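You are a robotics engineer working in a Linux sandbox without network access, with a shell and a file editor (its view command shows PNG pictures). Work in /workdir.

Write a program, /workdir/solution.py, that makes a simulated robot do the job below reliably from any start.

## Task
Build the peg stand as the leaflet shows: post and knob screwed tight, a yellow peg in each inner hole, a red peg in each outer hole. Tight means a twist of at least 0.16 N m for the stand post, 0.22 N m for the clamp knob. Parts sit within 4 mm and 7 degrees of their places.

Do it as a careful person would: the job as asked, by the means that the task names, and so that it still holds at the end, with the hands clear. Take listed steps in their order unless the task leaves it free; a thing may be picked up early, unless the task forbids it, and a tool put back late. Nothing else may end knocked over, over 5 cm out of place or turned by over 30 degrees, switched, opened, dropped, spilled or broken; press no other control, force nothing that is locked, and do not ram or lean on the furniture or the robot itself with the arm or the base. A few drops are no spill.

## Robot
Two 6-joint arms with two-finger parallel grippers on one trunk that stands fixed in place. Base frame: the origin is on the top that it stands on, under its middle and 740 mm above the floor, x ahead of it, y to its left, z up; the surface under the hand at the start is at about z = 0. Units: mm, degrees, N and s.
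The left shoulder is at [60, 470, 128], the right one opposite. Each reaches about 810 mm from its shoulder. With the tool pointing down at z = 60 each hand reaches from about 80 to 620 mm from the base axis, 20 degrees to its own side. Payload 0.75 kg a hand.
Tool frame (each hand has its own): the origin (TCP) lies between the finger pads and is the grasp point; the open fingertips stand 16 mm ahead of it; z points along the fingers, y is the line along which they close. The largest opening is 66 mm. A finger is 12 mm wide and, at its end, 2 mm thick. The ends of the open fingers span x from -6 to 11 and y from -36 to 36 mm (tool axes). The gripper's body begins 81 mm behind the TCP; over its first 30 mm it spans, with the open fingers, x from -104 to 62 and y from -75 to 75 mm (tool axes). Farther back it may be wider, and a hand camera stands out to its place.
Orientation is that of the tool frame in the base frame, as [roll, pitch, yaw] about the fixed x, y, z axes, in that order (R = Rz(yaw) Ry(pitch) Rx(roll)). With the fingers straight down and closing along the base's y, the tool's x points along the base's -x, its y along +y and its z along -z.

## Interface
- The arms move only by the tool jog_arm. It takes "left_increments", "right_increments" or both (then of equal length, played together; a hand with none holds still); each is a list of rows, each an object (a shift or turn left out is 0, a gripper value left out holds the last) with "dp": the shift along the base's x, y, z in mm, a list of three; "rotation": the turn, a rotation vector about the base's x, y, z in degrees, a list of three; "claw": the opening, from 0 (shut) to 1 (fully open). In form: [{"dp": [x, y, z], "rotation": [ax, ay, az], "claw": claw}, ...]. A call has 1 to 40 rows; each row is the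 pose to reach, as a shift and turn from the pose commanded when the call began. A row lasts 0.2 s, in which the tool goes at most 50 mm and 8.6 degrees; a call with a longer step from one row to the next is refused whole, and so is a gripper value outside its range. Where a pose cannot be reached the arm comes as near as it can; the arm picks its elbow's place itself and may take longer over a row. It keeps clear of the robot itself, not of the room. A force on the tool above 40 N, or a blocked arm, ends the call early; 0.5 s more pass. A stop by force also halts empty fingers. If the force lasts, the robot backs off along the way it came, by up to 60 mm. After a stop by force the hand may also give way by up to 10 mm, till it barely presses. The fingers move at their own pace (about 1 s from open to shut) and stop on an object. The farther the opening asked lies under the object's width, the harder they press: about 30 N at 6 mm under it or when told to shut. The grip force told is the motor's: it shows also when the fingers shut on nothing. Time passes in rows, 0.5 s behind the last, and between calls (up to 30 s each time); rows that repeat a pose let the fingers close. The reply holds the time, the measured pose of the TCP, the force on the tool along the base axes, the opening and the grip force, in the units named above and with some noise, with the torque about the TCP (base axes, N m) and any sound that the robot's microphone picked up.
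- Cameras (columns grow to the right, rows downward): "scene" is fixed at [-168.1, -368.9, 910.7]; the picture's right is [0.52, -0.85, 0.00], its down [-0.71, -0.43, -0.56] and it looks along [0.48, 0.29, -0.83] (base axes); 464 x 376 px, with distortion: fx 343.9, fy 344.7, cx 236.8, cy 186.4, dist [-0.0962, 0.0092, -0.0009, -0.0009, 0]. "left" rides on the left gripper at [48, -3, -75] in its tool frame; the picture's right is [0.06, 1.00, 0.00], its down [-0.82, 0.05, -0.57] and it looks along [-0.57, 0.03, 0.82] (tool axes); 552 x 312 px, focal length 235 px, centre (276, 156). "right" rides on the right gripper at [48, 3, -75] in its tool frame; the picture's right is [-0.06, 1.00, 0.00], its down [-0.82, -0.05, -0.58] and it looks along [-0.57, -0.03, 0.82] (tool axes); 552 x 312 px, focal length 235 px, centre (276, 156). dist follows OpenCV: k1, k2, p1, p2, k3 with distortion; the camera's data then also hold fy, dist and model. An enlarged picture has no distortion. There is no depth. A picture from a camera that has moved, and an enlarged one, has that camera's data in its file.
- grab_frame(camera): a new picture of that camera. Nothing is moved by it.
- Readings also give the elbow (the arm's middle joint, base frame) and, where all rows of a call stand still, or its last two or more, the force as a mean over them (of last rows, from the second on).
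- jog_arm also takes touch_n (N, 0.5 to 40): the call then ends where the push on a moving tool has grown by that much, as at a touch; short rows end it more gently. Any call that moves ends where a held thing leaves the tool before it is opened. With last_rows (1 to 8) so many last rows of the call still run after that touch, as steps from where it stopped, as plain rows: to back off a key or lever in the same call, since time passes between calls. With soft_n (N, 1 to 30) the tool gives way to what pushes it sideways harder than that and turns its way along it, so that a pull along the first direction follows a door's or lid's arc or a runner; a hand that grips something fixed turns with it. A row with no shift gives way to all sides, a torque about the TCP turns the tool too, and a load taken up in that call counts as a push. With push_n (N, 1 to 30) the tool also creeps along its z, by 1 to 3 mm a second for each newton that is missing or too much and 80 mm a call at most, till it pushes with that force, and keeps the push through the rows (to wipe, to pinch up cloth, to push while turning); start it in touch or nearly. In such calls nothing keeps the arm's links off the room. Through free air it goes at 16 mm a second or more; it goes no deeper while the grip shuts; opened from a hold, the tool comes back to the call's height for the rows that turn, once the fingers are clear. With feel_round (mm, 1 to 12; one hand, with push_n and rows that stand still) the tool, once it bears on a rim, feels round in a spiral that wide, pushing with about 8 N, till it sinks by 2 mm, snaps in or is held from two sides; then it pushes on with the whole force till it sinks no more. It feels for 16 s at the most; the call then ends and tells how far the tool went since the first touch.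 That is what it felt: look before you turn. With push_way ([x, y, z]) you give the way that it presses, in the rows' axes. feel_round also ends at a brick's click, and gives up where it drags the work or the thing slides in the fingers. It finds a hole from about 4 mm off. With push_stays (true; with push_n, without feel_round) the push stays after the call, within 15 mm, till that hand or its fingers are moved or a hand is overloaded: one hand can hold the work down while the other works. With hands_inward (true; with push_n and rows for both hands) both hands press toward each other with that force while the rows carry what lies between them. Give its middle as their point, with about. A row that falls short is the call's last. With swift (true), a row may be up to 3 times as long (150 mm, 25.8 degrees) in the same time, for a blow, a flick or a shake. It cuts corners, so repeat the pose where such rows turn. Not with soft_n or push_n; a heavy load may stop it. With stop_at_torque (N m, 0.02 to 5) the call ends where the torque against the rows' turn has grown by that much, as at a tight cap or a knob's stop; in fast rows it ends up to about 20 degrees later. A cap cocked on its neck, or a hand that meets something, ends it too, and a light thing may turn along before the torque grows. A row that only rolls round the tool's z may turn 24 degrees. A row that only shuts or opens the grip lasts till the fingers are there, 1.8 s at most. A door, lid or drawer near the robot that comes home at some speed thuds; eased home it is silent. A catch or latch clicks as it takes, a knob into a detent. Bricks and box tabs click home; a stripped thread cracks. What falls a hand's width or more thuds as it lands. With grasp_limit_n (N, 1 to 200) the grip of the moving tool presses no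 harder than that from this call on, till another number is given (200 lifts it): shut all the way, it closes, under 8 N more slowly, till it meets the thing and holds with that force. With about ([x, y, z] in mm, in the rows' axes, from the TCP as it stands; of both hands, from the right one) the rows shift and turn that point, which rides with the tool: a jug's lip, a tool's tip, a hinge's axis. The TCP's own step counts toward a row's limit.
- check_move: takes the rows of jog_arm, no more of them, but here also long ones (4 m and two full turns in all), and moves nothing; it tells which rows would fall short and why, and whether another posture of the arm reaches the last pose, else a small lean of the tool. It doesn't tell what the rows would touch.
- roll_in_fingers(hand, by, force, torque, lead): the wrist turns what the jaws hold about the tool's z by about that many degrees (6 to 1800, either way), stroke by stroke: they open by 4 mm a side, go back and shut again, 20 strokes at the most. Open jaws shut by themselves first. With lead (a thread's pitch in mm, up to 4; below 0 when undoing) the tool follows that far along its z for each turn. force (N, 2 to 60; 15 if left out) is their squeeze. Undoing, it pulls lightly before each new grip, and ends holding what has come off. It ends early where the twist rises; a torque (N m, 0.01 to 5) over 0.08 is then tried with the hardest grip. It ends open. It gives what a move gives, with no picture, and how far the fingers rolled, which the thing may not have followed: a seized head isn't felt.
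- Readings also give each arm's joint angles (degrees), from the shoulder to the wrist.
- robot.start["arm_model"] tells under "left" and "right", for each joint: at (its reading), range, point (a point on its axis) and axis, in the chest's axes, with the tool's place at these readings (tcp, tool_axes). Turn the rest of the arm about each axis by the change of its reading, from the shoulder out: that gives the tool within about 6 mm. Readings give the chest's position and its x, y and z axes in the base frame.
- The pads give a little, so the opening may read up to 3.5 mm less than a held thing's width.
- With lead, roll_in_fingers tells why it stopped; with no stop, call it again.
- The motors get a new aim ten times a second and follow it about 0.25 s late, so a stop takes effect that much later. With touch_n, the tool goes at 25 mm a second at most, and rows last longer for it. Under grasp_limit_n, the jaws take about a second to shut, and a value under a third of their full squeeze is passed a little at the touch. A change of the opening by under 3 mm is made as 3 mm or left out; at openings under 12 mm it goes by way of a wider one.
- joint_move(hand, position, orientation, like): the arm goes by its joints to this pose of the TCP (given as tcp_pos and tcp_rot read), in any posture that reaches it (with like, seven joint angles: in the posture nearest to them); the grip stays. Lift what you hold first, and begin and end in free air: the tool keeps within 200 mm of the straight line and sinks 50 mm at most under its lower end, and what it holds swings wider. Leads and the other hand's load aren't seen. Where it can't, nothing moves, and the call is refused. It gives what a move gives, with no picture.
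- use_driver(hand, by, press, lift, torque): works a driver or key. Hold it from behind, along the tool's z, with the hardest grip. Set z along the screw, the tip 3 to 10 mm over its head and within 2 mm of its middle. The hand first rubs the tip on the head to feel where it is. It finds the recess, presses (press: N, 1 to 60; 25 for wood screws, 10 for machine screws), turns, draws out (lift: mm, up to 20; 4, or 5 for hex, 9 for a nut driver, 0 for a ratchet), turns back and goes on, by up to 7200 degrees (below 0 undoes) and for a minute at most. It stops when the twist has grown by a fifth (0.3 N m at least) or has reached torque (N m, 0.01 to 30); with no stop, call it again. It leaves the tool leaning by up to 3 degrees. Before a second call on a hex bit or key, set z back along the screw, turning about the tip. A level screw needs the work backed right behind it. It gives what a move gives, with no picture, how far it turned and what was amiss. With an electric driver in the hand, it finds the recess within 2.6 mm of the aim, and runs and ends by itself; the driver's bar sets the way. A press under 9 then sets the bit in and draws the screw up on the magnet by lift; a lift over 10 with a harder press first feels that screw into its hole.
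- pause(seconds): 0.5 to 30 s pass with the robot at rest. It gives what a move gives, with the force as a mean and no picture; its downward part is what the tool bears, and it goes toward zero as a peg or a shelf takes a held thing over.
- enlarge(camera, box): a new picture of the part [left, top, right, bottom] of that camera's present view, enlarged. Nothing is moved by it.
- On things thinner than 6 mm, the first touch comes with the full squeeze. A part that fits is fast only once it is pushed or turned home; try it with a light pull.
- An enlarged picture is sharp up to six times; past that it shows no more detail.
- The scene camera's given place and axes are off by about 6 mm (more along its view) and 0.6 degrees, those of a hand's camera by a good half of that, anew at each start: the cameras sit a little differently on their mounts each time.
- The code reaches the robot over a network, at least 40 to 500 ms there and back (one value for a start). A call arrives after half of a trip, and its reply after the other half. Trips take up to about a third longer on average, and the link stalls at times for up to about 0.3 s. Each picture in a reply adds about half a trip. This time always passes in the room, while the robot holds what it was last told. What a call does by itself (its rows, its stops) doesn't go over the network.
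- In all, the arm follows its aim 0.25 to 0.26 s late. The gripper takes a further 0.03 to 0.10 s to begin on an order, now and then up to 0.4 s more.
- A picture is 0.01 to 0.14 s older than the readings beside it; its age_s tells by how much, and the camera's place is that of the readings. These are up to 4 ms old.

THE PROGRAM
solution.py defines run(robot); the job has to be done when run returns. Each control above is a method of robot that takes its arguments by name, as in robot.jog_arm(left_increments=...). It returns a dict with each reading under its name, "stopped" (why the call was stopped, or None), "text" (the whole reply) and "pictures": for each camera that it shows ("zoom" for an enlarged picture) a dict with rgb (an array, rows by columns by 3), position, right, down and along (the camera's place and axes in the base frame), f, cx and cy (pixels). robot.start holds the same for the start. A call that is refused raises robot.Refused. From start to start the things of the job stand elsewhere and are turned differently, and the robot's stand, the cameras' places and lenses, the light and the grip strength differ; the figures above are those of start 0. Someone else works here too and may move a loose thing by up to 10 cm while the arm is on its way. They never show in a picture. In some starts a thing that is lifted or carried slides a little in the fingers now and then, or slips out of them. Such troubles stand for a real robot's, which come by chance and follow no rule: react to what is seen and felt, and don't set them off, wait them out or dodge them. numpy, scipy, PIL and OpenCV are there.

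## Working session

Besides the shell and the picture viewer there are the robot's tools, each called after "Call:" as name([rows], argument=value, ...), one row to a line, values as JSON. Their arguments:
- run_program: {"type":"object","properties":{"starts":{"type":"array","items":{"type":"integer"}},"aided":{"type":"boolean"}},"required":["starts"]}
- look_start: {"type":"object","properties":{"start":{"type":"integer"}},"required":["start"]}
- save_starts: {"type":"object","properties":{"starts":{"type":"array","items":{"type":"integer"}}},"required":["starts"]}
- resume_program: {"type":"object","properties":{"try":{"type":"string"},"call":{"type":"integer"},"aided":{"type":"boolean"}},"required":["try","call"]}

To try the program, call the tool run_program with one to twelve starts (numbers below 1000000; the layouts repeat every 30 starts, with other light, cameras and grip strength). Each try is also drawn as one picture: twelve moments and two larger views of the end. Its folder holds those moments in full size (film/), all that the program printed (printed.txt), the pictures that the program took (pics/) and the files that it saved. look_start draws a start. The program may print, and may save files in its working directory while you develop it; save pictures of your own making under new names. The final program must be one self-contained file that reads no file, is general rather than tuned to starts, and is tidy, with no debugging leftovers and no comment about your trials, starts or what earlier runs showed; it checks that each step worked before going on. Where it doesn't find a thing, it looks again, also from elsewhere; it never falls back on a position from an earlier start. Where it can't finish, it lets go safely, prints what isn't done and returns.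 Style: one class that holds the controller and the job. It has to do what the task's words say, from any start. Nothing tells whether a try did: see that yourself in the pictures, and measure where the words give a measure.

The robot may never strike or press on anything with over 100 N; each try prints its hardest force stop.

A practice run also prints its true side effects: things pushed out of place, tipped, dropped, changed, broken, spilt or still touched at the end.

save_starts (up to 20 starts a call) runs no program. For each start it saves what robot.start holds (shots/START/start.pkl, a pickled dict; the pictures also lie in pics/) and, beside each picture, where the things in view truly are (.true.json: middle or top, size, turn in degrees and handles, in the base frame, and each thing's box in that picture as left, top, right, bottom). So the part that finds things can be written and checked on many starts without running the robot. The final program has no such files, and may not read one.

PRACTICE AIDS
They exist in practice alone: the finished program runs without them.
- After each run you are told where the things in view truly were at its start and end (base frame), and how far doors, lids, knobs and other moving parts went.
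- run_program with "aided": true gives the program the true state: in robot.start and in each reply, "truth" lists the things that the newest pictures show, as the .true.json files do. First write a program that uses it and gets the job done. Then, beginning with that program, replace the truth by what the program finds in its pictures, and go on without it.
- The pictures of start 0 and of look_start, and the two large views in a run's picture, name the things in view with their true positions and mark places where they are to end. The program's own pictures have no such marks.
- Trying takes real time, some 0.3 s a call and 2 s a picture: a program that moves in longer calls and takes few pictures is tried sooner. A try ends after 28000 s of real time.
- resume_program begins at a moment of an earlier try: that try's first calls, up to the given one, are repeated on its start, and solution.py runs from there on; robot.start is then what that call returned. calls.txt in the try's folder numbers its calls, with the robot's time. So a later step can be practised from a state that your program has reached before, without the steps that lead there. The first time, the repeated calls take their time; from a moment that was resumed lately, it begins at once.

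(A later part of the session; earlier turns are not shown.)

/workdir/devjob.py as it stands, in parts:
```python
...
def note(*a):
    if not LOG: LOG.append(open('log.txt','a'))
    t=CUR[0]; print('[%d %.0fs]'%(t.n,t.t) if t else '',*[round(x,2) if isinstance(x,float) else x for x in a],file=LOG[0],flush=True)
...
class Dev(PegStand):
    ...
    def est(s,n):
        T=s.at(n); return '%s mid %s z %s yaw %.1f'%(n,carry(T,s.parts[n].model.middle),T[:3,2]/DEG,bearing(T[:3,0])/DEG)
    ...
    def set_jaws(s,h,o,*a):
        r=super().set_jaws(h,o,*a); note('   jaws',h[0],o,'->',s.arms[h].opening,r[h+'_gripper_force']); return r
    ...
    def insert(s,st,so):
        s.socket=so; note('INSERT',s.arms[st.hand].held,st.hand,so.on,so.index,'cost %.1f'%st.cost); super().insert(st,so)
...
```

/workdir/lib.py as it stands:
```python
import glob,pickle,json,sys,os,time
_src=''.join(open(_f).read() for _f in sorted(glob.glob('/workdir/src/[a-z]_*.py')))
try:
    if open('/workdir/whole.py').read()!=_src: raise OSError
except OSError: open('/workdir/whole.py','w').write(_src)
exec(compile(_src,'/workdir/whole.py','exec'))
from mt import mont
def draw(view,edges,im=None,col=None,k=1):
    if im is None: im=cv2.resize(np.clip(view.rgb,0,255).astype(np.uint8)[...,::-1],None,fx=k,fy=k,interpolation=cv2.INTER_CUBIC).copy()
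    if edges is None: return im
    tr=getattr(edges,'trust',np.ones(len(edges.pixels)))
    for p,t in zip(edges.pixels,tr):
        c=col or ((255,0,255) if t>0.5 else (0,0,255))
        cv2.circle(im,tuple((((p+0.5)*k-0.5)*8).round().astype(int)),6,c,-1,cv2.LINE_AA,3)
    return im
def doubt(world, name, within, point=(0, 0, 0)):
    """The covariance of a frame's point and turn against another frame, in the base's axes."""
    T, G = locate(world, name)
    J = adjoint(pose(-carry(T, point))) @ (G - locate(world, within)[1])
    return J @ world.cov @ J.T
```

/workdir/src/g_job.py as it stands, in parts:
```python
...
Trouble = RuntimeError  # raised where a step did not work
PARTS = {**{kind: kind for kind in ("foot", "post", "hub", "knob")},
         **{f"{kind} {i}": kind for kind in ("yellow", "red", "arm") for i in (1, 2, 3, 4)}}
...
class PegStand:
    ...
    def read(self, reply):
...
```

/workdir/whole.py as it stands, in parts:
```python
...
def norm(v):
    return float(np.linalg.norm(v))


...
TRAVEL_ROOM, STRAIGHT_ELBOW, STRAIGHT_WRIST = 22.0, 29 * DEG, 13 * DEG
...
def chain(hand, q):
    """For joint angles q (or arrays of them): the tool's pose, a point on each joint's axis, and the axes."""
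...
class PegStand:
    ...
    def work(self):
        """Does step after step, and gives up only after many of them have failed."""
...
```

Call:
run_program(starts=[118,103,106,139,116,98,101,102,105,137,119,92])

```text
start 118: the program ran to its end; ended at 1659 s after 976 calls; force stops 0; side effects: none; picture: runs/042_start118/film.png
truly, at the start (base frame, mm): weighted foot middle [228.0, 65.0, 28.0], turned -18.0 degrees; arm hub middle [425.0, 48.0, 25.0], turned -83.0 degrees; yellow hanging peg middle [235.0, -188.0, 46.0], turned -89.0 degrees; red hanging peg middle [236.0, -288.0, 46.0], turned -89.0 degrees; peg arm middle [149.0, 334.0, 14.0], turned 82.0 degrees; yellow hanging peg middle [300.0, -237.0, 46.0], turned -89.0 degrees; red hanging peg middle [235.0, -238.0, 46.0], turned -89.0 degrees; peg arm middle [444.0, 248.0, 15.0], turned 92.0 degrees; yellow hanging peg middle [301.0, -337.0, 46.0], turned -89.0 degrees; red hanging peg middle [300.0, -187.0, 46.0], turned -89.0 degrees; peg arm middle [401.0, 255.0, 27.0], turned -89.0 degrees; yellow hanging peg middle [236.0, -338.0, 46.0], turned -89.0 degrees; red hanging peg middle [301.0, -287.0, 46.0], turned -89.0 degrees; stand post middle [517.0, -100.0, 19.0], turned -83.0 degrees; clamp knob middle [359.0, -260.0, 18.0], turned 155.0 degrees; yellow t-shirt middle [327.0, 570.0, 32.0], its own corners (two of the hem, then the upper outer ends) [[322.0, 649.0, 1.0], [331.0, 577.0, 1.0], [229.0, 520.0, 1.0], [404.0, 626.0, 1.0]], the middle of its top edge [305.0, 486.0, 5.0], 20% lying open
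truly, at the end (base frame, mm): weighted foot middle [265.0, -34.0, 28.0], turned -15.0 degrees; arm hub middle [265.0, -33.0, 251.0], turned -64.0 degrees; peg arm middle [231.0, 38.0, 252.0], turned 116.0 degrees; yellow hanging peg middle [333.0, -2.0, 243.0], turned -157.0 degrees; red hanging peg middle [210.0, 81.0, 241.0], turned 116.0 degrees; peg arm middle [298.0, -105.0, 251.0], turned -66.0 degrees; yellow hanging peg middle [197.0, -63.0, 244.0], turned -157.0 degrees; red hanging peg middle [149.0, -84.0, 241.0], turned -154.0 degrees; peg arm middle [193.0, -65.0, 251.0], turned -157.0 degrees; yellow hanging peg middle [232.0, 35.0, 243.0], turned -64.0 degrees; red hanging peg middle [318.0, -149.0, 242.0], turned -66.0 degrees; peg arm middle [337.0, 0.0, 252.0], turned 25.0 degrees; yellow hanging peg middle [296.0, -101.0, 242.0], turned 112.0 degrees; red hanging peg middle [381.0, 21.0, 242.0], turned -154.0 degrees; stand post middle [265.0, -34.0, 157.0], turned -127.0 degrees; clamp knob middle [265.0, -34.0, 278.0], turned 8.0 degrees
Trying again: no free way for the left hand.
Trying again: the arm 4 is not rightly between the fingers.
The peg stand is built.

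start 103: the program ran to its end; ended at 1761 s after 877 calls; force stops 0; side effects: none; picture: runs/042_start103/film.png
truly, at the start (base frame, mm): weighted foot middle [285.0, -38.0, 28.0], turned 75.0 degrees; arm hub middle [446.0, -16.0, 25.0], turned 14.0 degrees; peg arm middle [140.0, 253.0, 15.0], turned -90.0 degrees; yellow hanging peg middle [231.0, -196.0, 46.0], turned -88.0 degrees; red hanging peg middle [234.0, -296.0, 46.0], turned -88.0 degrees; peg arm middle [277.0, 121.0, 15.0], turned 1.0 degrees; yellow hanging peg middle [297.0, -244.0, 46.0], turned -88.0 degrees; red hanging peg middle [233.0, -246.0, 46.0], turned -88.0 degrees; peg arm middle [463.0, 286.0, 15.0], turned 129.0 degrees; yellow hanging peg middle [301.0, -344.0, 46.0], turned -88.0 degrees; red hanging peg middle [296.0, -194.0, 46.0], turned -88.0 degrees; peg arm middle [351.0, 289.0, 26.0], turned -55.0 degrees; yellow hanging peg middle [236.0, -346.0, 46.0], turned -88.0 degrees; red hanging peg middle [299.0, -294.0, 46.0], turned -88.0 degrees; stand post middle [460.0, -101.0, 21.0], turned -75.0 degrees; clamp knob middle [413.0, -270.0, 18.0], turned -88.0 degrees
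truly, at the end (base frame, mm): weighted foot middle [252.0, -31.0, 28.0], turned 72.0 degrees; arm hub middle [252.0, -31.0, 251.0], turned -57.0 degrees; peg arm middle [188.0, -76.0, 251.0], turned -144.0 degrees; yellow hanging peg middle [293.0, -93.0, 243.0], turned -55.0 degrees; red hanging peg middle [185.0, 77.0, 241.0], turned 123.0 degrees; peg arm middle [317.0, 13.0, 251.0], turned 34.0 degrees; yellow hanging peg middle [191.0, -74.0, 243.0], turned -144.0 degrees; red hanging peg middle [149.0, -104.0, 243.0], turned -143.0 degrees; peg arm middle [210.0, 36.0, 251.0], turned 122.0 degrees; yellow hanging peg middle [212.0, 32.0, 242.0], turned -61.0 degrees; red hanging peg middle [322.0, -136.0, 241.0], turned -56.0 degrees; peg arm middle [295.0, -97.0, 252.0], turned -56.0 degrees; yellow hanging peg middle [314.0, 12.0, 244.0], turned 33.0 degrees; red hanging peg middle [358.0, 40.0, 242.0], turned -144.0 degrees; stand post middle [252.0, -31.0, 157.0], turned -123.0 degrees; clamp knob middle [252.0, -31.0, 278.0], turned -169.0 degrees
Trying again: the hub is not where it was.
Trying again: the arm 3 lies otherwise than planned.
The peg stand is built.

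start 106: the program ran to its end; ended at 1804 s after 903 calls; force stops 0; side effects: none; picture: runs/042_start106/film.png
truly, at the start (base frame, mm): weighted foot middle [236.0, 37.0, 28.0], turned -50.0 degrees; arm hub middle [487.0, 27.0, 25.0], turned -32.0 degrees; peg arm middle [225.0, 212.0, 10.0], turned -3.0 degrees; yellow hanging peg middle [254.0, -131.0, 46.0], turned -92.0 degrees; red hanging peg middle [251.0, -231.0, 46.0], turned -92.0 degrees; peg arm middle [177.0, 319.0, 15.0], turned -70.0 degrees; yellow hanging peg middle [317.0, -183.0, 46.0], turned -92.0 degrees; red hanging peg middle [252.0, -181.0, 46.0], turned -92.0 degrees; peg arm middle [368.0, 353.0, 23.0], turned 67.0 degrees; yellow hanging peg middle [314.0, -283.0, 46.0], turned -92.0 degrees; red hanging peg middle [319.0, -133.0, 46.0], turned -92.0 degrees; peg arm middle [441.0, 372.0, 25.0], turned -96.0 degrees; yellow hanging peg middle [249.0, -281.0, 46.0], turned -92.0 degrees; red hanging peg middle [316.0, -233.0, 46.0], turned -92.0 degrees; stand post middle [520.0, -67.0, 20.0], turned 96.0 degrees; clamp knob middle [431.0, -216.0, 18.0], turned -92.0 degrees
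truly, at the end (base frame, mm): weighted foot middle [264.0, -18.0, 28.0], turned -51.0 degrees; arm hub middle [264.0, -18.0, 251.0], turned -51.0 degrees; peg arm middle [202.0, -67.0, 252.0], turned -142.0 degrees; yellow hanging peg middle [205.0, -64.0, 243.0], turned -144.0 degrees; red hanging peg middle [344.0, -117.0, 242.0], turned -51.0 degrees; peg arm middle [314.0, -80.0, 252.0], turned -51.0 degrees; yellow hanging peg middle [322.0, 31.0, 243.0], turned -140.0 degrees; red hanging peg middle [185.0, 82.0, 241.0], turned -52.0 degrees; peg arm middle [324.0, 33.0, 251.0], turned 41.0 degrees; yellow hanging peg middle [311.0, -76.0, 243.0], turned -50.0 degrees; red hanging peg middle [164.0, -96.0, 241.0], turned -139.0 degrees; peg arm middle [215.0, 44.0, 251.0], turned 128.0 degrees; yellow hanging peg middle [218.0, 41.0, 243.0], turned -51.0 degrees; red hanging peg middle [361.0, 66.0, 243.0], turned -141.0 degrees; stand post middle [264.0, -18.0, 157.0], turned -104.0 degrees; clamp knob middle [264.0, -18.0, 278.0], turned -165.0 degrees
Trying again: no free way for the right hand.
Trying again: no free way for the right hand.
Trying again: no free way for the right hand.
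Trying again: no free way for the right hand.
The peg stand is built.

start 139: the program ran to its end; ended at 1723 s after 899 calls; force stops 0; side effects: none; picture: runs/042_start139/film.png
truly, at the start (base frame, mm): weighted foot middle [215.0, 37.0, 28.0], turned -29.0 degrees; arm hub middle [424.0, -34.0, 25.0], turned -92.0 degrees; peg arm middle [202.0, 340.0, 11.0], turned 100.0 degrees; yellow hanging peg middle [194.0, -152.0, 46.0], turned -98.0 degrees; red hanging peg middle [180.0, -251.0, 46.0], turned -98.0 degrees; peg arm middle [245.0, 184.0, 23.0], turned 168.0 degrees; yellow hanging peg middle [251.0, -210.0, 46.0], turned -98.0 degrees; red hanging peg middle [187.0, -202.0, 46.0], turned -98.0 degrees; peg arm middle [361.0, 271.0, 27.0], turned -98.0 degrees; yellow hanging peg middle [238.0, -310.0, 46.0], turned -98.0 degrees; red hanging peg middle [258.0, -161.0, 46.0], turned -98.0 degrees; peg arm middle [484.0, 293.0, 15.0], turned 63.0 degrees; yellow hanging peg middle [174.0, -301.0, 46.0], turned -98.0 degrees; red hanging peg middle [245.0, -260.0, 46.0], turned -98.0 degrees; stand post middle [386.0, -140.0, 22.0], turned -138.0 degrees; clamp knob middle [382.0, -257.0, 18.0], turned -44.0 degrees
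truly, at the end (base frame, mm): weighted foot middle [237.0, -30.0, 28.0], turned -36.0 degrees; arm hub middle [237.0, -30.0, 251.0], turned 110.0 degrees; peg arm middle [312.0, -5.0, 251.0], turned 19.0 degrees; yellow hanging peg middle [262.0, -101.0, 242.0], turned -69.0 degrees; red hanging peg middle [117.0, -72.0, 241.0], turned 20.0 degrees; peg arm middle [163.0, -56.0, 252.0], turned -161.0 degrees; yellow hanging peg middle [212.0, 40.0, 243.0], turned -71.0 degrees; red hanging peg middle [358.0, 11.0, 241.0], turned 18.0 degrees; peg arm middle [263.0, -105.0, 251.0], turned -71.0 degrees; yellow hanging peg middle [167.0, -55.0, 243.0], turned -161.0 degrees; red hanging peg middle [194.0, 89.0, 241.0], turned -71.0 degrees; peg arm middle [211.0, 44.0, 252.0], turned 110.0 degrees; yellow hanging peg middle [308.0, -6.0, 242.0], turned 22.0 degrees; red hanging peg middle [279.0, -150.0, 241.0], turned -68.0 degrees; stand post middle [237.0, -30.0, 157.0], turned -162.0 degrees; clamp knob middle [237.0, -30.0, 278.0], turned 106.0 degrees
Trying again: the hub is not where it was.
The peg stand is built.

start 116: the program ran to its end; ended at 1463 s after 828 calls; force stops 0; side effects: none; picture: runs/042_start116/film.png
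truly, at the start (base frame, mm): weighted foot middle [198.0, 65.0, 28.0], turned 85.0 degrees; arm hub middle [434.0, 27.0, 25.0], turned 169.0 degrees; peg arm middle [218.0, 241.0, 27.0], turned 75.0 degrees; yellow hanging peg middle [231.0, -192.0, 46.0], turned -92.0 degrees; red hanging peg middle [228.0, -292.0, 46.0], turned -92.0 degrees; peg arm middle [328.0, 79.0, 15.0], turned 90.0 degrees; yellow hanging peg middle [294.0, -244.0, 46.0], turned -92.0 degrees; red hanging peg middle [229.0, -242.0, 46.0], turned -92.0 degrees; peg arm middle [314.0, 305.0, 26.0], turned -127.0 degrees; yellow hanging peg middle [292.0, -344.0, 46.0], turned -92.0 degrees; red hanging peg middle [296.0, -194.0, 46.0], turned -92.0 degrees; peg arm middle [486.0, 192.0, 23.0], turned -147.0 degrees; yellow hanging peg middle [227.0, -342.0, 46.0], turned -92.0 degrees; red hanging peg middle [293.0, -294.0, 46.0], turned -92.0 degrees; stand post middle [439.0, -127.0, 22.0], turned 171.0 degrees; clamp knob middle [369.0, -266.0, 18.0], turned 2.0 degrees
truly, at the end (base frame, mm): weighted foot middle [260.0, -36.0, 28.0], turned 77.0 degrees; arm hub middle [260.0, -36.0, 251.0], turned 111.0 degrees; peg arm middle [229.0, 37.0, 252.0], turned 113.0 degrees; yellow hanging peg middle [285.0, -107.0, 242.0], turned -72.0 degrees; red hanging peg middle [144.0, -87.0, 241.0], turned 27.0 degrees; peg arm middle [334.0, -9.0, 251.0], turned 20.0 degrees; yellow hanging peg middle [331.0, -9.0, 243.0], turned -160.0 degrees; red hanging peg middle [211.0, 81.0, 243.0], turned -66.0 degrees; peg arm middle [286.0, -110.0, 251.0], turned -71.0 degrees; yellow hanging peg middle [231.0, 34.0, 243.0], turned -69.0 degrees; red hanging peg middle [302.0, -156.0, 241.0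], turned -73.0 degrees; peg arm middle [188.0, -68.0, 252.0], turned -156.0 degrees; yellow hanging peg middle [191.0, -65.0, 243.0], turned -151.0 degrees; red hanging peg middle [379.0, 8.0, 241.0], turned -158.0 degrees; stand post middle [260.0, -36.0, 157.0], turned -75.0 degrees; clamp knob middle [260.0, -36.0, 278.0], turned -131.0 degrees
The peg stand is built.

start 98: the program ran to its end; ended at 1744 s after 921 calls; force stops 0; side effects: none; picture: runs/042_start98/film.png
truly, at the start (base frame, mm): weighted foot middle [174.0, 10.0, 28.0], turned -73.0 degrees; arm hub middle [437.0, 44.0, 25.0], turned 147.0 degrees; peg arm middle [237.0, 340.0, 26.0], turned -85.0 degrees; yellow hanging peg middle [227.0, -151.0, 46.0], turned -90.0 degrees; red hanging peg middle [227.0, -251.0, 46.0], turned -90.0 degrees; peg arm middle [337.0, 391.0, 15.0], turned 1.0 degrees; yellow hanging peg middle [292.0, -201.0, 46.0], turned -90.0 degrees; red hanging peg middle [227.0, -201.0, 46.0], turned -90.0 degrees; peg arm middle [337.0, 291.0, 27.0], turned -90.0 degrees; yellow hanging peg middle [293.0, -301.0, 46.0], turned -90.0 degrees; red hanging peg middle [292.0, -151.0, 46.0], turned -90.0 degrees; peg arm middle [464.0, 313.0, 15.0], turned -90.0 degrees; yellow hanging peg middle [228.0, -301.0, 46.0], turned -90.0 degrees; red hanging peg middle [292.0, -251.0, 46.0], turned -90.0 degrees; stand post middle [474.0, -88.0, 19.0], turned -122.0 degrees; clamp knob middle [407.0, -231.0, 18.0], turned -90.0 degrees
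truly, at the end (base frame, mm): weighted foot middle [263.0, -29.0, 28.0], turned -59.0 degrees; arm hub middle [263.0, -29.0, 251.0], turned -138.0 degrees; peg arm middle [322.0, 22.0, 252.0], turned 41.0 degrees; yellow hanging peg middle [208.0, -80.0, 242.0], turned -139.0 degrees; red hanging peg middle [359.0, 54.0, 243.0], turned -139.0 degrees; peg arm middle [316.0, -88.0, 252.0], turned -48.0 degrees; yellow hanging peg middle [313.0, -85.0, 244.0], turned -46.0 degrees; red hanging peg middle [170.0, -116.0, 242.0], turned -137.0 degrees; peg arm middle [210.0, 29.0, 251.0], turned 132.0 degrees; yellow hanging peg middle [212.0, 27.0, 243.0], turned -49.0 degrees; red hanging peg middle [348.0, -123.0, 242.0], turned -49.0 degrees; peg arm middle [205.0, -83.0, 251.0], turned -137.0 degrees; yellow hanging peg middle [319.0, 19.0, 243.0], turned -141.0 degrees; red hanging peg middle [177.0, 65.0, 242.0], turned 133.0 degrees; stand post middle [263.0, -29.0, 157.0], turned -102.0 degrees; clamp knob middle [263.0, -29.0, 278.0], turned 54.0 degrees
Trying again: the hub lies otherwise than planned.
The peg stand is built.

start 101: the program ran to its end; ended at 1777 s after 987 calls; force stops 0; side effects: none; picture: runs/042_start101/film.png
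truly, at the start (base frame, mm): weighted foot middle [175.0, 26.0, 27.0], turned 110.0 degrees; arm hub middle [479.0, -3.0, 25.0], turned -28.0 degrees; peg arm middle [204.0, 228.0, 23.0], turned -53.0 degrees; yellow hanging peg middle [219.0, -195.0, 46.0], turned -94.0 degrees; red hanging peg middle [212.0, -295.0, 46.0], turned -94.0 degrees; peg arm middle [301.0, 241.0, 27.0], turned -94.0 degrees; yellow hanging peg middle [281.0, -250.0, 46.0], turned -94.0 degrees; red hanging peg middle [216.0, -245.0, 46.0], turned -94.0 degrees; peg arm middle [338.0, 166.0, 26.0], turned 88.0 degrees; yellow hanging peg middle [273.0, -350.0, 46.0], turned -94.0 degrees; red hanging peg middle [284.0, -200.0, 46.0], turned -94.0 degrees; peg arm middle [497.0, 245.0, 15.0], turned 87.0 degrees; yellow hanging peg middle [209.0, -345.0, 46.0], turned -94.0 degrees; red hanging peg middle [277.0, -300.0, 46.0], turned -94.0 degrees; stand post middle [469.0, -120.0, 21.0], turned -114.0 degrees; clamp knob middle [393.0, -288.0, 18.0], turned -94.0 degrees
truly, at the end (base frame, mm): weighted foot middle [258.0, -32.0, 28.0], turned 109.0 degrees; arm hub middle [257.0, -32.0, 251.0], turned -75.0 degrees; peg arm middle [333.0, -13.0, 251.0], turned 15.0 degrees; yellow hanging peg middle [277.0, -105.0, 243.0], turned -76.0 degrees; red hanging peg middle [380.0, 0.0, 242.0], turned -165.0 degrees; peg arm middle [236.0, 44.0, 251.0], turned 106.0 degrees; yellow hanging peg middle [185.0, -52.0, 243.0], turned -165.0 degrees; red hanging peg middle [289.0, -155.0, 241.0], turned -76.0 degrees; peg arm middle [181.0, -53.0, 252.0], turned -164.0 degrees; yellow hanging peg middle [237.0, 41.0, 243.0], turned -73.0 degrees; red hanging peg middle [223.0, 90.0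, 241.0], turned -79.0 degrees; peg arm middle [277.0, -109.0, 252.0], turned -75.0 degrees; yellow hanging peg middle [329.0, -14.0, 242.0], turned 16.0 degrees; red hanging peg middle [135.0, -66.0, 242.0], turned -162.0 degrees; stand post middle [258.0, -32.0, 157.0], turned -91.0 degrees; clamp knob middle [258.0, -32.0, 278.0], turned 63.0 degrees
Trying again: the post is not where it was.
Trying again: the arm 3 lies otherwise in the hand than planned.
Trying again: the arm 3 lies otherwise in the hand than planned.
The peg stand is built.

start 102: the program ran to its end; ended at 1708 s after 924 calls; force stops 0; side effects: none; picture: runs/042_start102/film.png
truly, at the start (base frame, mm): weighted foot middle [314.0, -30.0, 28.0], turned 79.0 degrees; arm hub middle [388.0, 109.0, 25.0], turned -77.0 degrees; peg arm middle [197.0, 158.0, 10.0], turned 10.0 degrees; yellow hanging peg middle [220.0, -193.0, 46.0], turned -94.0 degrees; red hanging peg middle [213.0, -293.0, 46.0], turned -94.0 degrees; peg arm middle [203.0, 323.0, 14.0], turned -95.0 degrees; yellow hanging peg middle [281.0, -248.0, 46.0], turned -94.0 degrees; red hanging peg middle [217.0, -243.0, 46.0], turned -94.0 degrees; peg arm middle [337.0, 259.0, 27.0], turned 131.0 degrees; yellow hanging peg middle [274.0, -348.0, 46.0], turned -94.0 degrees; red hanging peg middle [285.0, -198.0, 46.0], turned -94.0 degrees; peg arm middle [461.0, 307.0, 14.0], turned -96.0 degrees; yellow hanging peg middle [209.0, -343.0, 46.0], turned -94.0 degrees; red hanging peg middle [278.0, -298.0, 46.0], turned -94.0 degrees; stand post middle [339.0, -218.0, 131.0], turned 76.0 degrees; clamp knob middle [341.0, -292.0, 18.0], turned -129.0 degrees
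truly, at the end (base frame, mm): weighted foot middle [247.0, -33.0, 28.0], turned 75.0 degrees; arm hub middle [247.0, -33.0, 251.0], turned 22.0 degrees; peg arm middle [276.0, -106.0, 251.0], turned -68.0 degrees; yellow hanging peg middle [179.0, -63.0, 244.0], turned -154.0 degrees; red hanging peg middle [366.0, 12.0, 241.0], turned -161.0 degrees; peg arm middle [321.0, -5.0, 251.0], turned 20.0 degrees; yellow hanging peg middle [219.0, 37.0, 243.0], turned -68.0 degrees; red hanging peg middle [294.0, -150.0, 241.0], turned -71.0 degrees; peg arm middle [218.0, 40.0, 252.0], turned 112.0 degrees; yellow hanging peg middle [275.0, -102.0, 243.0], turned 110.0 degrees; red hanging peg middle [131.0, -84.0, 242.0], turned -152.0 degrees; peg arm middle [175.0, -65.0, 252.0], turned -155.0 degrees; yellow hanging peg middle [318.0, -5.0, 243.0], turned 21.0 degrees; red hanging peg middle [199.0, 85.0, 241.0], turned -68.0 degrees; stand post middle [247.0, -33.0, 157.0], turned 89.0 degrees; clamp knob middle [247.0, -33.0, 278.0], turned 111.0 degrees
Trying again: no free way for the left hand.
The peg stand is built.

start 105: the program ran to its end; ended at 1949 s after 861 calls; force stops 0; side effects: none; picture: runs/042_start105/film.png
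truly, at the start (base frame, mm): weighted foot middle [309.0, -19.0, 28.0], turned -25.0 degrees; arm hub middle [483.0, 18.0, 25.0], turned 128.0 degrees; peg arm middle [207.0, 283.0, 11.0], turned 173.0 degrees; yellow hanging peg middle [257.0, -169.0, 46.0], turned -92.0 degrees; red hanging peg middle [254.0, -269.0, 46.0], turned -92.0 degrees; peg arm middle [525.0, 289.0, 15.0], turned 102.0 degrees; yellow hanging peg middle [321.0, -221.0, 46.0], turned -92.0 degrees; red hanging peg middle [256.0, -219.0, 46.0], turned -92.0 degrees; peg arm middle [413.0, 306.0, 26.0], turned -165.0 degrees; yellow hanging peg middle [318.0, -321.0, 46.0], turned -92.0 degrees; red hanging peg middle [322.0, -171.0, 46.0], turned -92.0 degrees; peg arm middle [303.0, 173.0, 15.0], turned 179.0 degrees; yellow hanging peg middle [253.0, -319.0, 46.0], turned -92.0 degrees; red hanging peg middle [319.0, -271.0, 46.0], turned -92.0 degrees; stand post middle [370.0, -178.0, 131.0], turned 3.0 degrees; clamp knob middle [421.0, -245.0, 18.0], turned 103.0 degrees
truly, at the end (base frame, mm): weighted foot middle [282.0, -53.0, 28.0], turned -31.0 degrees; arm hub middle [282.0, -53.0, 251.0], turned 114.0 degrees; peg arm middle [209.0, -83.0, 251.0], turned -158.0 degrees; yellow hanging peg middle [310.0, -123.0, 243.0], turned -68.0 degrees; red hanging peg middle [164.0, -101.0, 242.0], turned -155.0 degrees; peg arm middle [250.0, 19.0, 251.0], turned 114.0 degrees; yellow hanging peg middle [213.0, -81.0, 242.0], turned -157.0 degrees; red hanging peg middle [328.0, -171.0, 243.0], turned -70.0 degrees; peg arm middle [311.0, -127.0, 251.0], turned -69.0 degrees; yellow hanging peg middle [252.0, 16.0, 243.0], turned -67.0 degrees; red hanging peg middle [231.0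, 63.0, 242.0], turned -65.0 degrees; peg arm middle [354.0, -22.0, 252.0], turned 24.0 degrees; yellow hanging peg middle [352.0, -22.0, 244.0], turned 24.0 degrees; red hanging peg middle [398.0, -2.0, 242.0], turned -155.0 degrees; stand post middle [282.0, -53.0, 157.0], turned 0.0 degrees; clamp knob middle [282.0, -53.0, 278.0], turned 27.0 degrees
The peg stand is built.

start 137: the program ran to its end; ended at 1427 s after 816 calls; force stops 0; side effects: none; picture: runs/042_start137/film.png
truly, at the start (base frame, mm): weighted foot middle [234.0, 51.0, 28.0], turned -115.0 degrees; arm hub middle [536.0, -79.0, 23.0], turned -173.0 degrees; peg arm middle [220.0, 234.0, 10.0], turned -8.0 degrees; yellow hanging peg middle [233.0, -118.0, 46.0], turned -91.0 degrees; red hanging peg middle [232.0, -218.0, 46.0], turned -91.0 degrees; peg arm middle [479.0, 355.0, 15.0], turned -98.0 degrees; yellow hanging peg middle [298.0, -168.0, 46.0], turned -91.0 degrees; red hanging peg middle [233.0, -168.0, 46.0], turned -91.0 degrees; peg arm middle [304.0, 395.0, 25.0], turned -97.0 degrees; yellow hanging peg middle [297.0, -268.0, 46.0], turned -91.0 degrees; red hanging peg middle [298.0, -118.0, 46.0], turned -91.0 degrees; peg arm middle [407.0, 322.0, 27.0], turned -91.0 degrees; yellow hanging peg middle [232.0, -268.0, 46.0], turned -91.0 degrees; red hanging peg middle [297.0, -218.0, 46.0], turned -91.0 degrees; stand post middle [412.0, -67.0, 22.0], turned -45.0 degrees; clamp knob middle [412.0, -199.0, 18.0], turned -91.0 degrees
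truly, at the end (base frame, mm): weighted foot middle [240.0, 5.0, 28.0], turned -114.0 degrees; arm hub middle [241.0, 4.0, 251.0], turned -154.0 degrees; peg arm middle [311.0, 39.0, 252.0], turned 26.0 degrees; yellow hanging peg middle [274.0, -63.0, 243.0], turned -63.0 degrees; red hanging peg middle [355.0, 59.0, 241.0], turned -152.0 degrees; peg arm middle [171.0, -33.0, 251.0], turned -151.0 degrees; yellow hanging peg middle [174.0, -30.0, 244.0], turned -148.0 degrees; red hanging peg middle [129.0, -55.0, 242.0], turned -150.0 degrees; peg arm middle [276.0, -66.0, 252.0], turned -63.0 degrees; yellow hanging peg middle [208.0, 71.0, 242.0], turned -66.0 degrees; red hanging peg middle [184.0, 118.0, 241.0], turned -63.0 degrees; peg arm middle [206.0, 75.0, 251.0], turned 116.0 degrees; yellow hanging peg middle [308.0, 37.0, 243.0], turned -154.0 degrees; red hanging peg middle [298.0, -109.0, 242.0], turned -65.0 degrees; stand post middle [240.0, 5.0, 157.0], turned -131.0 degrees; clamp knob middle [240.0, 5.0, 278.0], turned 166.0 degrees
The peg stand is built.

start 119: the program ran to its end; ended at 1617 s after 943 calls; force stops 0; side effects: none; picture: runs/042_start119/film.png
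truly, at the start (base frame, mm): weighted foot middle [228.0, -56.0, 28.0], turned -90.0 degrees; arm hub middle [446.0, -129.0, 25.0], turned 72.0 degrees; peg arm middle [251.0, 253.0, 27.0], turned -51.0 degrees; yellow hanging peg middle [302.0, -216.0, 46.0], turned -82.0 degrees; red hanging peg middle [315.0, -315.0, 46.0], turned -82.0 degrees; peg arm middle [350.0, 304.0, 18.0], turned 116.0 degrees; yellow hanging peg middle [373.0, -257.0, 46.0], turned -82.0 degrees; red hanging peg middle [309.0, -266.0, 46.0], turned -82.0 degrees; peg arm middle [293.0, 118.0, 15.0], turned 178.0 degrees; yellow hanging peg middle [386.0, -356.0, 46.0], turned -82.0 degrees; red hanging peg middle [366.0, -208.0, 46.0], turned -82.0 degrees; peg arm middle [483.0, 312.0, 15.0], turned 127.0 degrees; yellow hanging peg middle [322.0, -365.0, 46.0], turned -82.0 degrees; red hanging peg middle [380.0, -307.0, 46.0], turned -82.0 degrees; stand post middle [422.0, -212.0, 22.0], turned -162.0 degrees; clamp knob middle [491.0, -272.0, 18.0], turned -82.0 degrees
truly, at the end (base frame, mm): weighted foot middle [323.0, -67.0, 28.0], turned -89.0 degrees; arm hub middle [322.0, -67.0, 251.0], turned 26.0 degrees; peg arm middle [357.0, -138.0, 252.0], turned -64.0 degrees; yellow hanging peg middle [356.0, -134.0, 243.0], turned -65.0 degrees; red hanging peg middle [436.0, -10.0, 241.0], turned -152.0 degrees; peg arm middle [393.0, -32.0, 251.0], turned 26.0 degrees; yellow hanging peg middle [256.0, -100.0, 243.0], turned -153.0 degrees; red hanging peg middle [263.0, 46.0, 241.0], turned -60.0 degrees; peg arm middle [252.0, -102.0, 252.0], turned -153.0 degrees; yellow hanging peg middle [288.0, -1.0, 242.0], turned -64.0 degrees; red hanging peg middle [379.0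, -181.0, 242.0], turned -65.0 degrees; peg arm middle [286.0, 3.0, 251.0], turned 118.0 degrees; yellow hanging peg middle [390.0, -33.0, 242.0], turned 27.0 degrees; red hanging peg middle [209.0, -124.0, 242.0], turned -158.0 degrees; stand post middle [323.0, -67.0, 157.0], turned 16.0 degrees; clamp knob middle [323.0, -67.0, 278.0], turned -152.0 degrees
Trying again: the post is not where it was.
Trying again: the post is not where it was.
Trying again: the post is not where it was.
Trying again: the post lies otherwise than planned.
Trying again: the hub is not where it was.
The peg stand is built.

start 92: the program ran to its end; ended at 1515 s after 881 calls; force stops 0; side effects: none; picture: runs/042_start92/film.png
truly, at the start (base frame, mm): weighted foot middle [236.0, -33.0, 28.0], turned 31.0 degrees; arm hub middle [418.0, 104.0, 25.0], turned 91.0 degrees; peg arm middle [254.0, 304.0, 20.0], turned 100.0 degrees; yellow hanging peg middle [272.0, -197.0, 46.0], turned -89.0 degrees; red hanging peg middle [274.0, -297.0, 46.0], turned -89.0 degrees; peg arm middle [315.0, 246.0, 27.0], turned -89.0 degrees; yellow hanging peg middle [338.0, -245.0, 46.0], turned -89.0 degrees; red hanging peg middle [273.0, -247.0, 46.0], turned -89.0 degrees; peg arm middle [375.0, 247.0, 27.0], turned -89.0 degrees; yellow hanging peg middle [340.0, -345.0, 46.0], turned -89.0 degrees; red hanging peg middle [337.0, -195.0, 46.0], turned -89.0 degrees; peg arm middle [461.0, 243.0, 25.0], turned -125.0 degrees; yellow hanging peg middle [275.0, -347.0, 46.0], turned -89.0 degrees; red hanging peg middle [339.0, -295.0, 46.0], turned -89.0 degrees; stand post middle [553.0, -66.0, 19.0], turned -99.0 degrees; clamp knob middle [454.0, -274.0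, 18.0], turned -89.0 degrees
truly, at the end (base frame, mm): weighted foot middle [312.0, -59.0, 28.0], turned 20.0 degrees; arm hub middle [312.0, -59.0, 251.0], turned 121.0 degrees; peg arm middle [271.0, 8.0, 251.0], turned 122.0 degrees; yellow hanging peg middle [350.0, -124.0, 243.0], turned -61.0 degrees; red hanging peg middle [204.0, -125.0, 241.0], turned -146.0 degrees; peg arm middle [381.0, -21.0, 251.0], turned 28.0 degrees; yellow hanging peg middle [378.0, -23.0, 242.0], turned -153.0 degrees; red hanging peg middle [377.0, -169.0, 242.0], turned -61.0 degrees; peg arm middle [352.0, -127.0, 252.0], turned -60.0 degrees; yellow hanging peg middle [273.0, 4.0, 242.0], turned -60.0 degrees; red hanging peg middle [245.0, 49.0, 241.0], turned -57.0 degrees; peg arm middle [245.0, -100.0, 251.0], turned -148.0 degrees; yellow hanging peg middle [249.0, -98.0, 242.0], turned -148.0 degrees; red hanging peg middle [425.0, 2.0, 241.0], turned -151.0 degrees; stand post middle [312.0, -59.0, 157.0], turned -132.0 degrees; clamp knob middle [312.0, -59.0, 278.0], turned -175.0 degrees
The peg stand is built.
```

View /workdir/runs/042_start119/film.png

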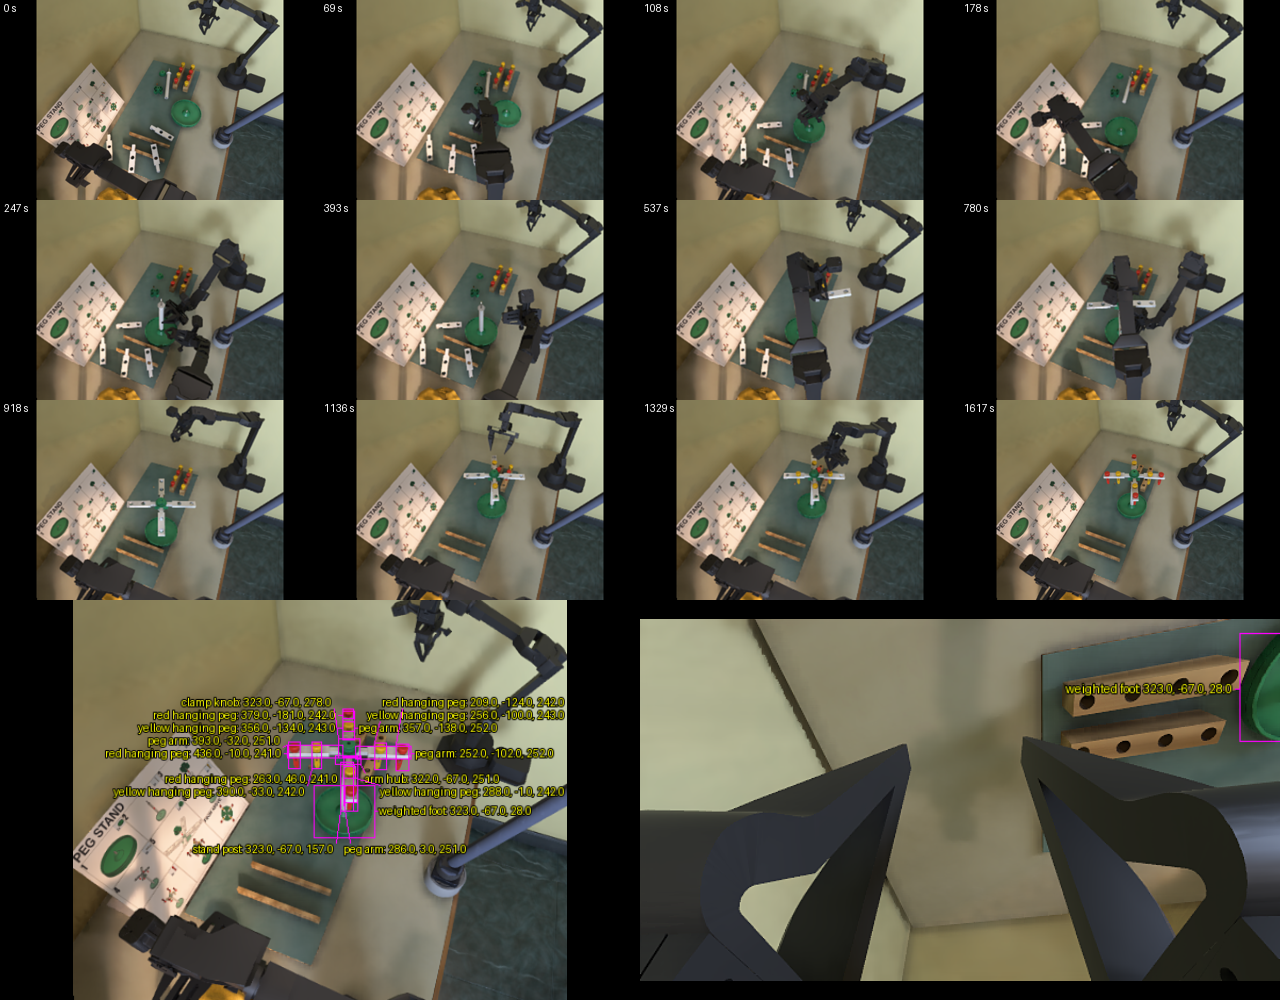

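```bash
cd /workdir && cp solution.py solution_042.py && cat t29.py && python t29.py 041 2>&1 | cut -c1-220 | head -60
```

```text
import re,sys,glob
for d in sorted(sum((glob.glob(f'runs/{r}_*') for r in sys.argv[1:]),[])):
    L=open(d+'/log.txt').read().split('\n'); cur=None; out=[]; y=None
    for l in L:
        m=re.search(r'yaws foot (\S+) post (\S+) hub (\S+) knob (\S+)',l)
        if m:
            y=[float(v) for v in m.groups()]
            if cur: out.append('%s rel %d foot%+d tw %s'%(cur[0],(y[1]-y[0])%360,(y[0]-y0[0]+180)%360-180,' '.join(tw))); cur=None
        m=re.search(r"STEP screw \('(\w+)",l)
        if m:
            cur=m.group(1); tw=[]; y0=y; hard=False
            if cur=='knob' and y: out.append('pre %d'%((y[1]-y[0])%360))
        m=re.search(r'jaws l (\S+) -> \S+ (\S+)',l)
        if m: hard=m.group(1)=='0' and float(m.group(2))>23; shut=m.group(1)=='0'
        m=re.search(r'roll l (\S+) twist (\S+)',l)
        if m and cur and shut and (hard or float(m.group(2))>0.1): tw.append(('' if hard else 's')+m.group(2)[1:])
    print(d[5:],' | '.join(out),'| end',y and (y[1]-y[0])%360)
041_start107 p rel 345 foot+0 tw s.21 .44 | pre 345 | k rel 345 foot-1 tw s.18 .25 .12 .34 | end 345.0
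041_start109 p rel 214 foot+0 tw s.31 .26 .41 | pre 214 | k rel 219 foot+0 tw s.32 .06 .34 | end 220.0
041_start111 p rel 249 foot+1 tw s.26 .28 | pre 250 | k rel 247 foot+0 tw s.32 .48 | end 247.0
041_start112 p rel 272 foot+0 tw s.31 .32 | pre 272 | k rel 270 foot+0 tw s.23 .27 .34 | end 271.0
041_start63 p rel 316 foot+0 tw s.26 .31 | pre 316 | k rel 313 foot+0 tw s.16 .18 .34 | end 313.0
041_start66 p rel 277 foot+0 tw s.29 .56 | pre 278 | k rel 277 foot+0 tw s.26 .45 | end 279.0
041_start70 p rel 15 foot+0 tw s.26 .38 | pre 16 | k rel 15 foot+0 tw s.30 .42 | end 16.0
041_start78 p rel 238 foot+0 tw s.26 .34 | pre 238 | k rel 232 foot+0 tw .42 | end 232.0
041_start80 p rel 221 foot+0 tw s.28 .25 .34 | pre 221 | k rel 217 foot+0 tw s.21 .27 .29 .35 | end 217.0
041_start84 p rel 62 foot+0 tw s.30 .32 | pre 62 | k rel 60 foot+0 tw s.26 .34 | end 59.0
041_start85 p rel 291 foot+0 tw s.15 .26 .33 | pre 292 | k rel 283 foot+0 tw s.19 .31 .31 .38 | end 283.0
041_start88 p rel 242 foot+0 tw s.31 .36 | end 243.0
```

```bash
cd /workdir && cat > t36.py <<'E'
import re,sys,glob,numpy as np
for d in sorted(sum((glob.glob(f'runs/{r}_*') for r in sys.argv[1:]),[])):
    L=open(d+'/log.txt').read().split('\n'); fw=[]; bk=[]; shut=False
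    for l in L:
        m=re.search(r'jaws l (\S+) -> \S+ (\S+)',l)
        if m: shut=m.group(1)=='0'
        m=re.search(r'roll l (\S+) twist (\S+)',l)
        if m:
            a,t=float(m.group(1)),float(m.group(2))
            if shut and a>140: fw.append(t)
            if not shut and a<-140: bk.append(t)
    if fw: print(d[5:],'free strokes n=%d mean %.3f sd %.3f max %.2f'%(len(fw),np.mean(fw),np.std(fw),max(fw)),'| back n=%d mean %.3f sd %.3f'%(len(bk),np.mean(bk),np.std(bk)))
E
python t36.py 040 041
```

```text
040_start65 free strokes n=10 mean 0.023 sd 0.026 max 0.08 | back n=12 mean -0.006 sd 0.026
040_start67 free strokes n=10 mean -0.003 sd 0.024 max 0.02 | back n=12 mean -0.040 sd 0.024
040_start69 free strokes n=10 mean 0.013 sd 0.021 max 0.06 | back n=12 mean -0.043 sd 0.030
040_start74 free strokes n=10 mean 0.025 sd 0.022 max 0.05 | back n=12 mean -0.009 sd 0.019
040_start77 free strokes n=10 mean 0.002 sd 0.029 max 0.05 | back n=12 mean -0.048 sd 0.017
040_start79 free strokes n=3 mean 0.020 sd 0.008 max 0.03 | back n=4 mean 0.000 sd 0.019
040_start81 free strokes n=10 mean 0.020 sd 0.025 max 0.05 | back n=12 mean -0.029 sd 0.024
040_start82 free strokes n=10 mean 0.034 sd 0.022 max 0.08 | back n=12 mean -0.021 sd 0.017
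040_start83 free strokes n=10 mean 0.018 sd 0.031 max 0.08 | back n=12 mean -0.037 sd 0.028
040_start86 free strokes n=10 mean 0.016 sd 0.028 max 0.06 | back n=12 mean -0.033 sd 0.016
040_start87 free strokes n=10 mean 0.005 sd 0.027 max 0.05 | back n=12 mean -0.028 sd 0.024
040_start89 free strokes n=10 mean 0.026 sd 0.027 max 0.07 | back n=12 mean -0.030 sd 0.027
041_start107 free strokes n=10 mean 0.003 sd 0.016 max 0.03 | back n=12 mean -0.053 sd 0.015
041_start109 free strokes n=10 mean 0.021 sd 0.014 max 0.05 | back n=12 mean -0.012 sd 0.029
041_start111 free strokes n=10 mean 0.002 sd 0.024 max 0.04 | back n=12 mean -0.027 sd 0.021
041_start112 free strokes n=10 mean 0.027 sd 0.026 max 0.08 | back n=12 mean -0.029 sd 0.020
041_start63 free strokes n=10 mean 0.015 sd 0.023 max 0.05 | back n=12 mean -0.043 sd 0.027
041_start66 free strokes n=10 mean 0.015 sd 0.026 max 0.05 | back n=12 mean -0.018 sd 0.022
041_start70 free strokes n=10 mean 0.047 sd 0.027 max 0.09 | back n=12 mean -0.007 sd 0.023
041_start78 free strokes n=10 mean 0.037 sd 0.024 max 0.09 | back n=12 mean 0.012 sd 0.023
041_start80 free strokes n=10 mean 0.029 sd 0.025 max 0.07 | back n=12 mean -0.022 sd 0.028
041_start84 free strokes n=10 mean 0.029 sd 0.023 max 0.05 | back n=12 mean -0.037 sd 0.019
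041_start85 free strokes n=10 mean 0.049 sd 0.018 max 0.07 | back n=12 mean -0.014 sd 0.032
041_start88 free strokes n=3 mean 0.003 sd 0.017 max 0.02 | back n=4 mean -0.010 sd 0.021
```

```bash
cd /workdir && cat >> devjob.py <<'E'

class Faulty(Dev):
    """drops carried parts on purpose, to exercise the recovery"""
    def plan_faults(s):
        foot=[t['centre'] for t in s.robot.truth if t['name']=='weighted foot'][0]
        s.rng=np.random.default_rng(int(abs(s.robot.start['left_tcp_pos'][0]*10+s.robot.start['right_tcp_pos'][1]*1000)))
        s.faults=lib.FAULTS(s.rng,foot); s.picks=collections.Counter(); s.due=None; note('FAULTS',s.faults,os.getcwd())
    def pick(s,n,st):
        s.due=None; loose=s.parts[n].parent=='mat'; super().pick(n,st); k=PARTS[n]
        if loose: s.picks[k]+=1; s.due=s.faults.pop((k,s.picks[k]),None)
    def swing(s,h,goal,*a):
        arm=s.arms[h]
        if s.due is None or not arm.held: return super().swing(h,goal,*a)
        line=np.linspace(arm.q,goal,60); d=np.r_[0,np.cumsum(np.linalg.norm(np.diff(chain(h,line)[0][:,:3,3],axis=0),axis=1))]
        if d[-1]<s.due: s.due-=d[-1]; return super().swing(h,goal,*a)
        i=np.searchsorted(d,s.due); s.due=None
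        while i>0 and abs(line[i,4])<STRAIGHT_WRIST: i-=1
        if i>0: super().swing(h,line[i],*a)
        note('INJECT',arm.held,s.est(arm.held)); s.set_jaws(h,arm.opening+10); s.robot.pause(seconds=0.5); s.set_jaws(h,0)
        raise Trouble('injected drop')
def go_faulty(robot):
    j=Faulty(robot); j.plan_faults()
    try: j.work()
    except Stop: print('stopped')
    except Exception: note('CRASH',traceback.format_exc()); print('CRASH',traceback.format_exc()[-400:])
E
cat > solution.py <<'E'
import sys; sys.path.insert(0,'/workdir')
import devjob, lib, numpy as np
def faults(rng,foot):
    f={('yellow',int(rng.integers(1,5))):float(rng.choice([0,15,40,80])),('red',int(rng.integers(1,4))):float(rng.choice([15,40,80,150]))}
    if min(np.hypot(*(np.array([[228,-56],[236,37],[228,65],[175,26],[314,-30]])-foot[:2]).T))>1.5:
        for k in rng.choice(['post','hub','knob'],2,replace=False): f[str(k),1]=float(rng.choice([0,30,60]))
    return f
def run(robot):
    lib.STOP_FAILS=16; lib.FAULTS=faults
    devjob.go_faulty(robot)
E
python -c "import solution, numpy as np; print(solution.faults(np.random.default_rng(1),[200,0,0]))"; sed -i "s/STEP|TROUBLE|CRASH|PUT DOWN/STEP|TROUBLE|CRASH|PUT DOWN/" sm; grep -h "left the tool\|leaves the tool" runs/04[01]_*/log.txt runs/03[89]_*/log.txt | cut -c1-160 | awk '{print $1,$2}' | tr '\n' ' '
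```

```text
{('yellow', 2): 40.0, ('red', 3): 150.0, ('post', 1): 60.0, ('knob', 1): 0.0}
[297 543s] [316 574s] [301 545s] [230 490s] [124 257s] [140 253s] 
```

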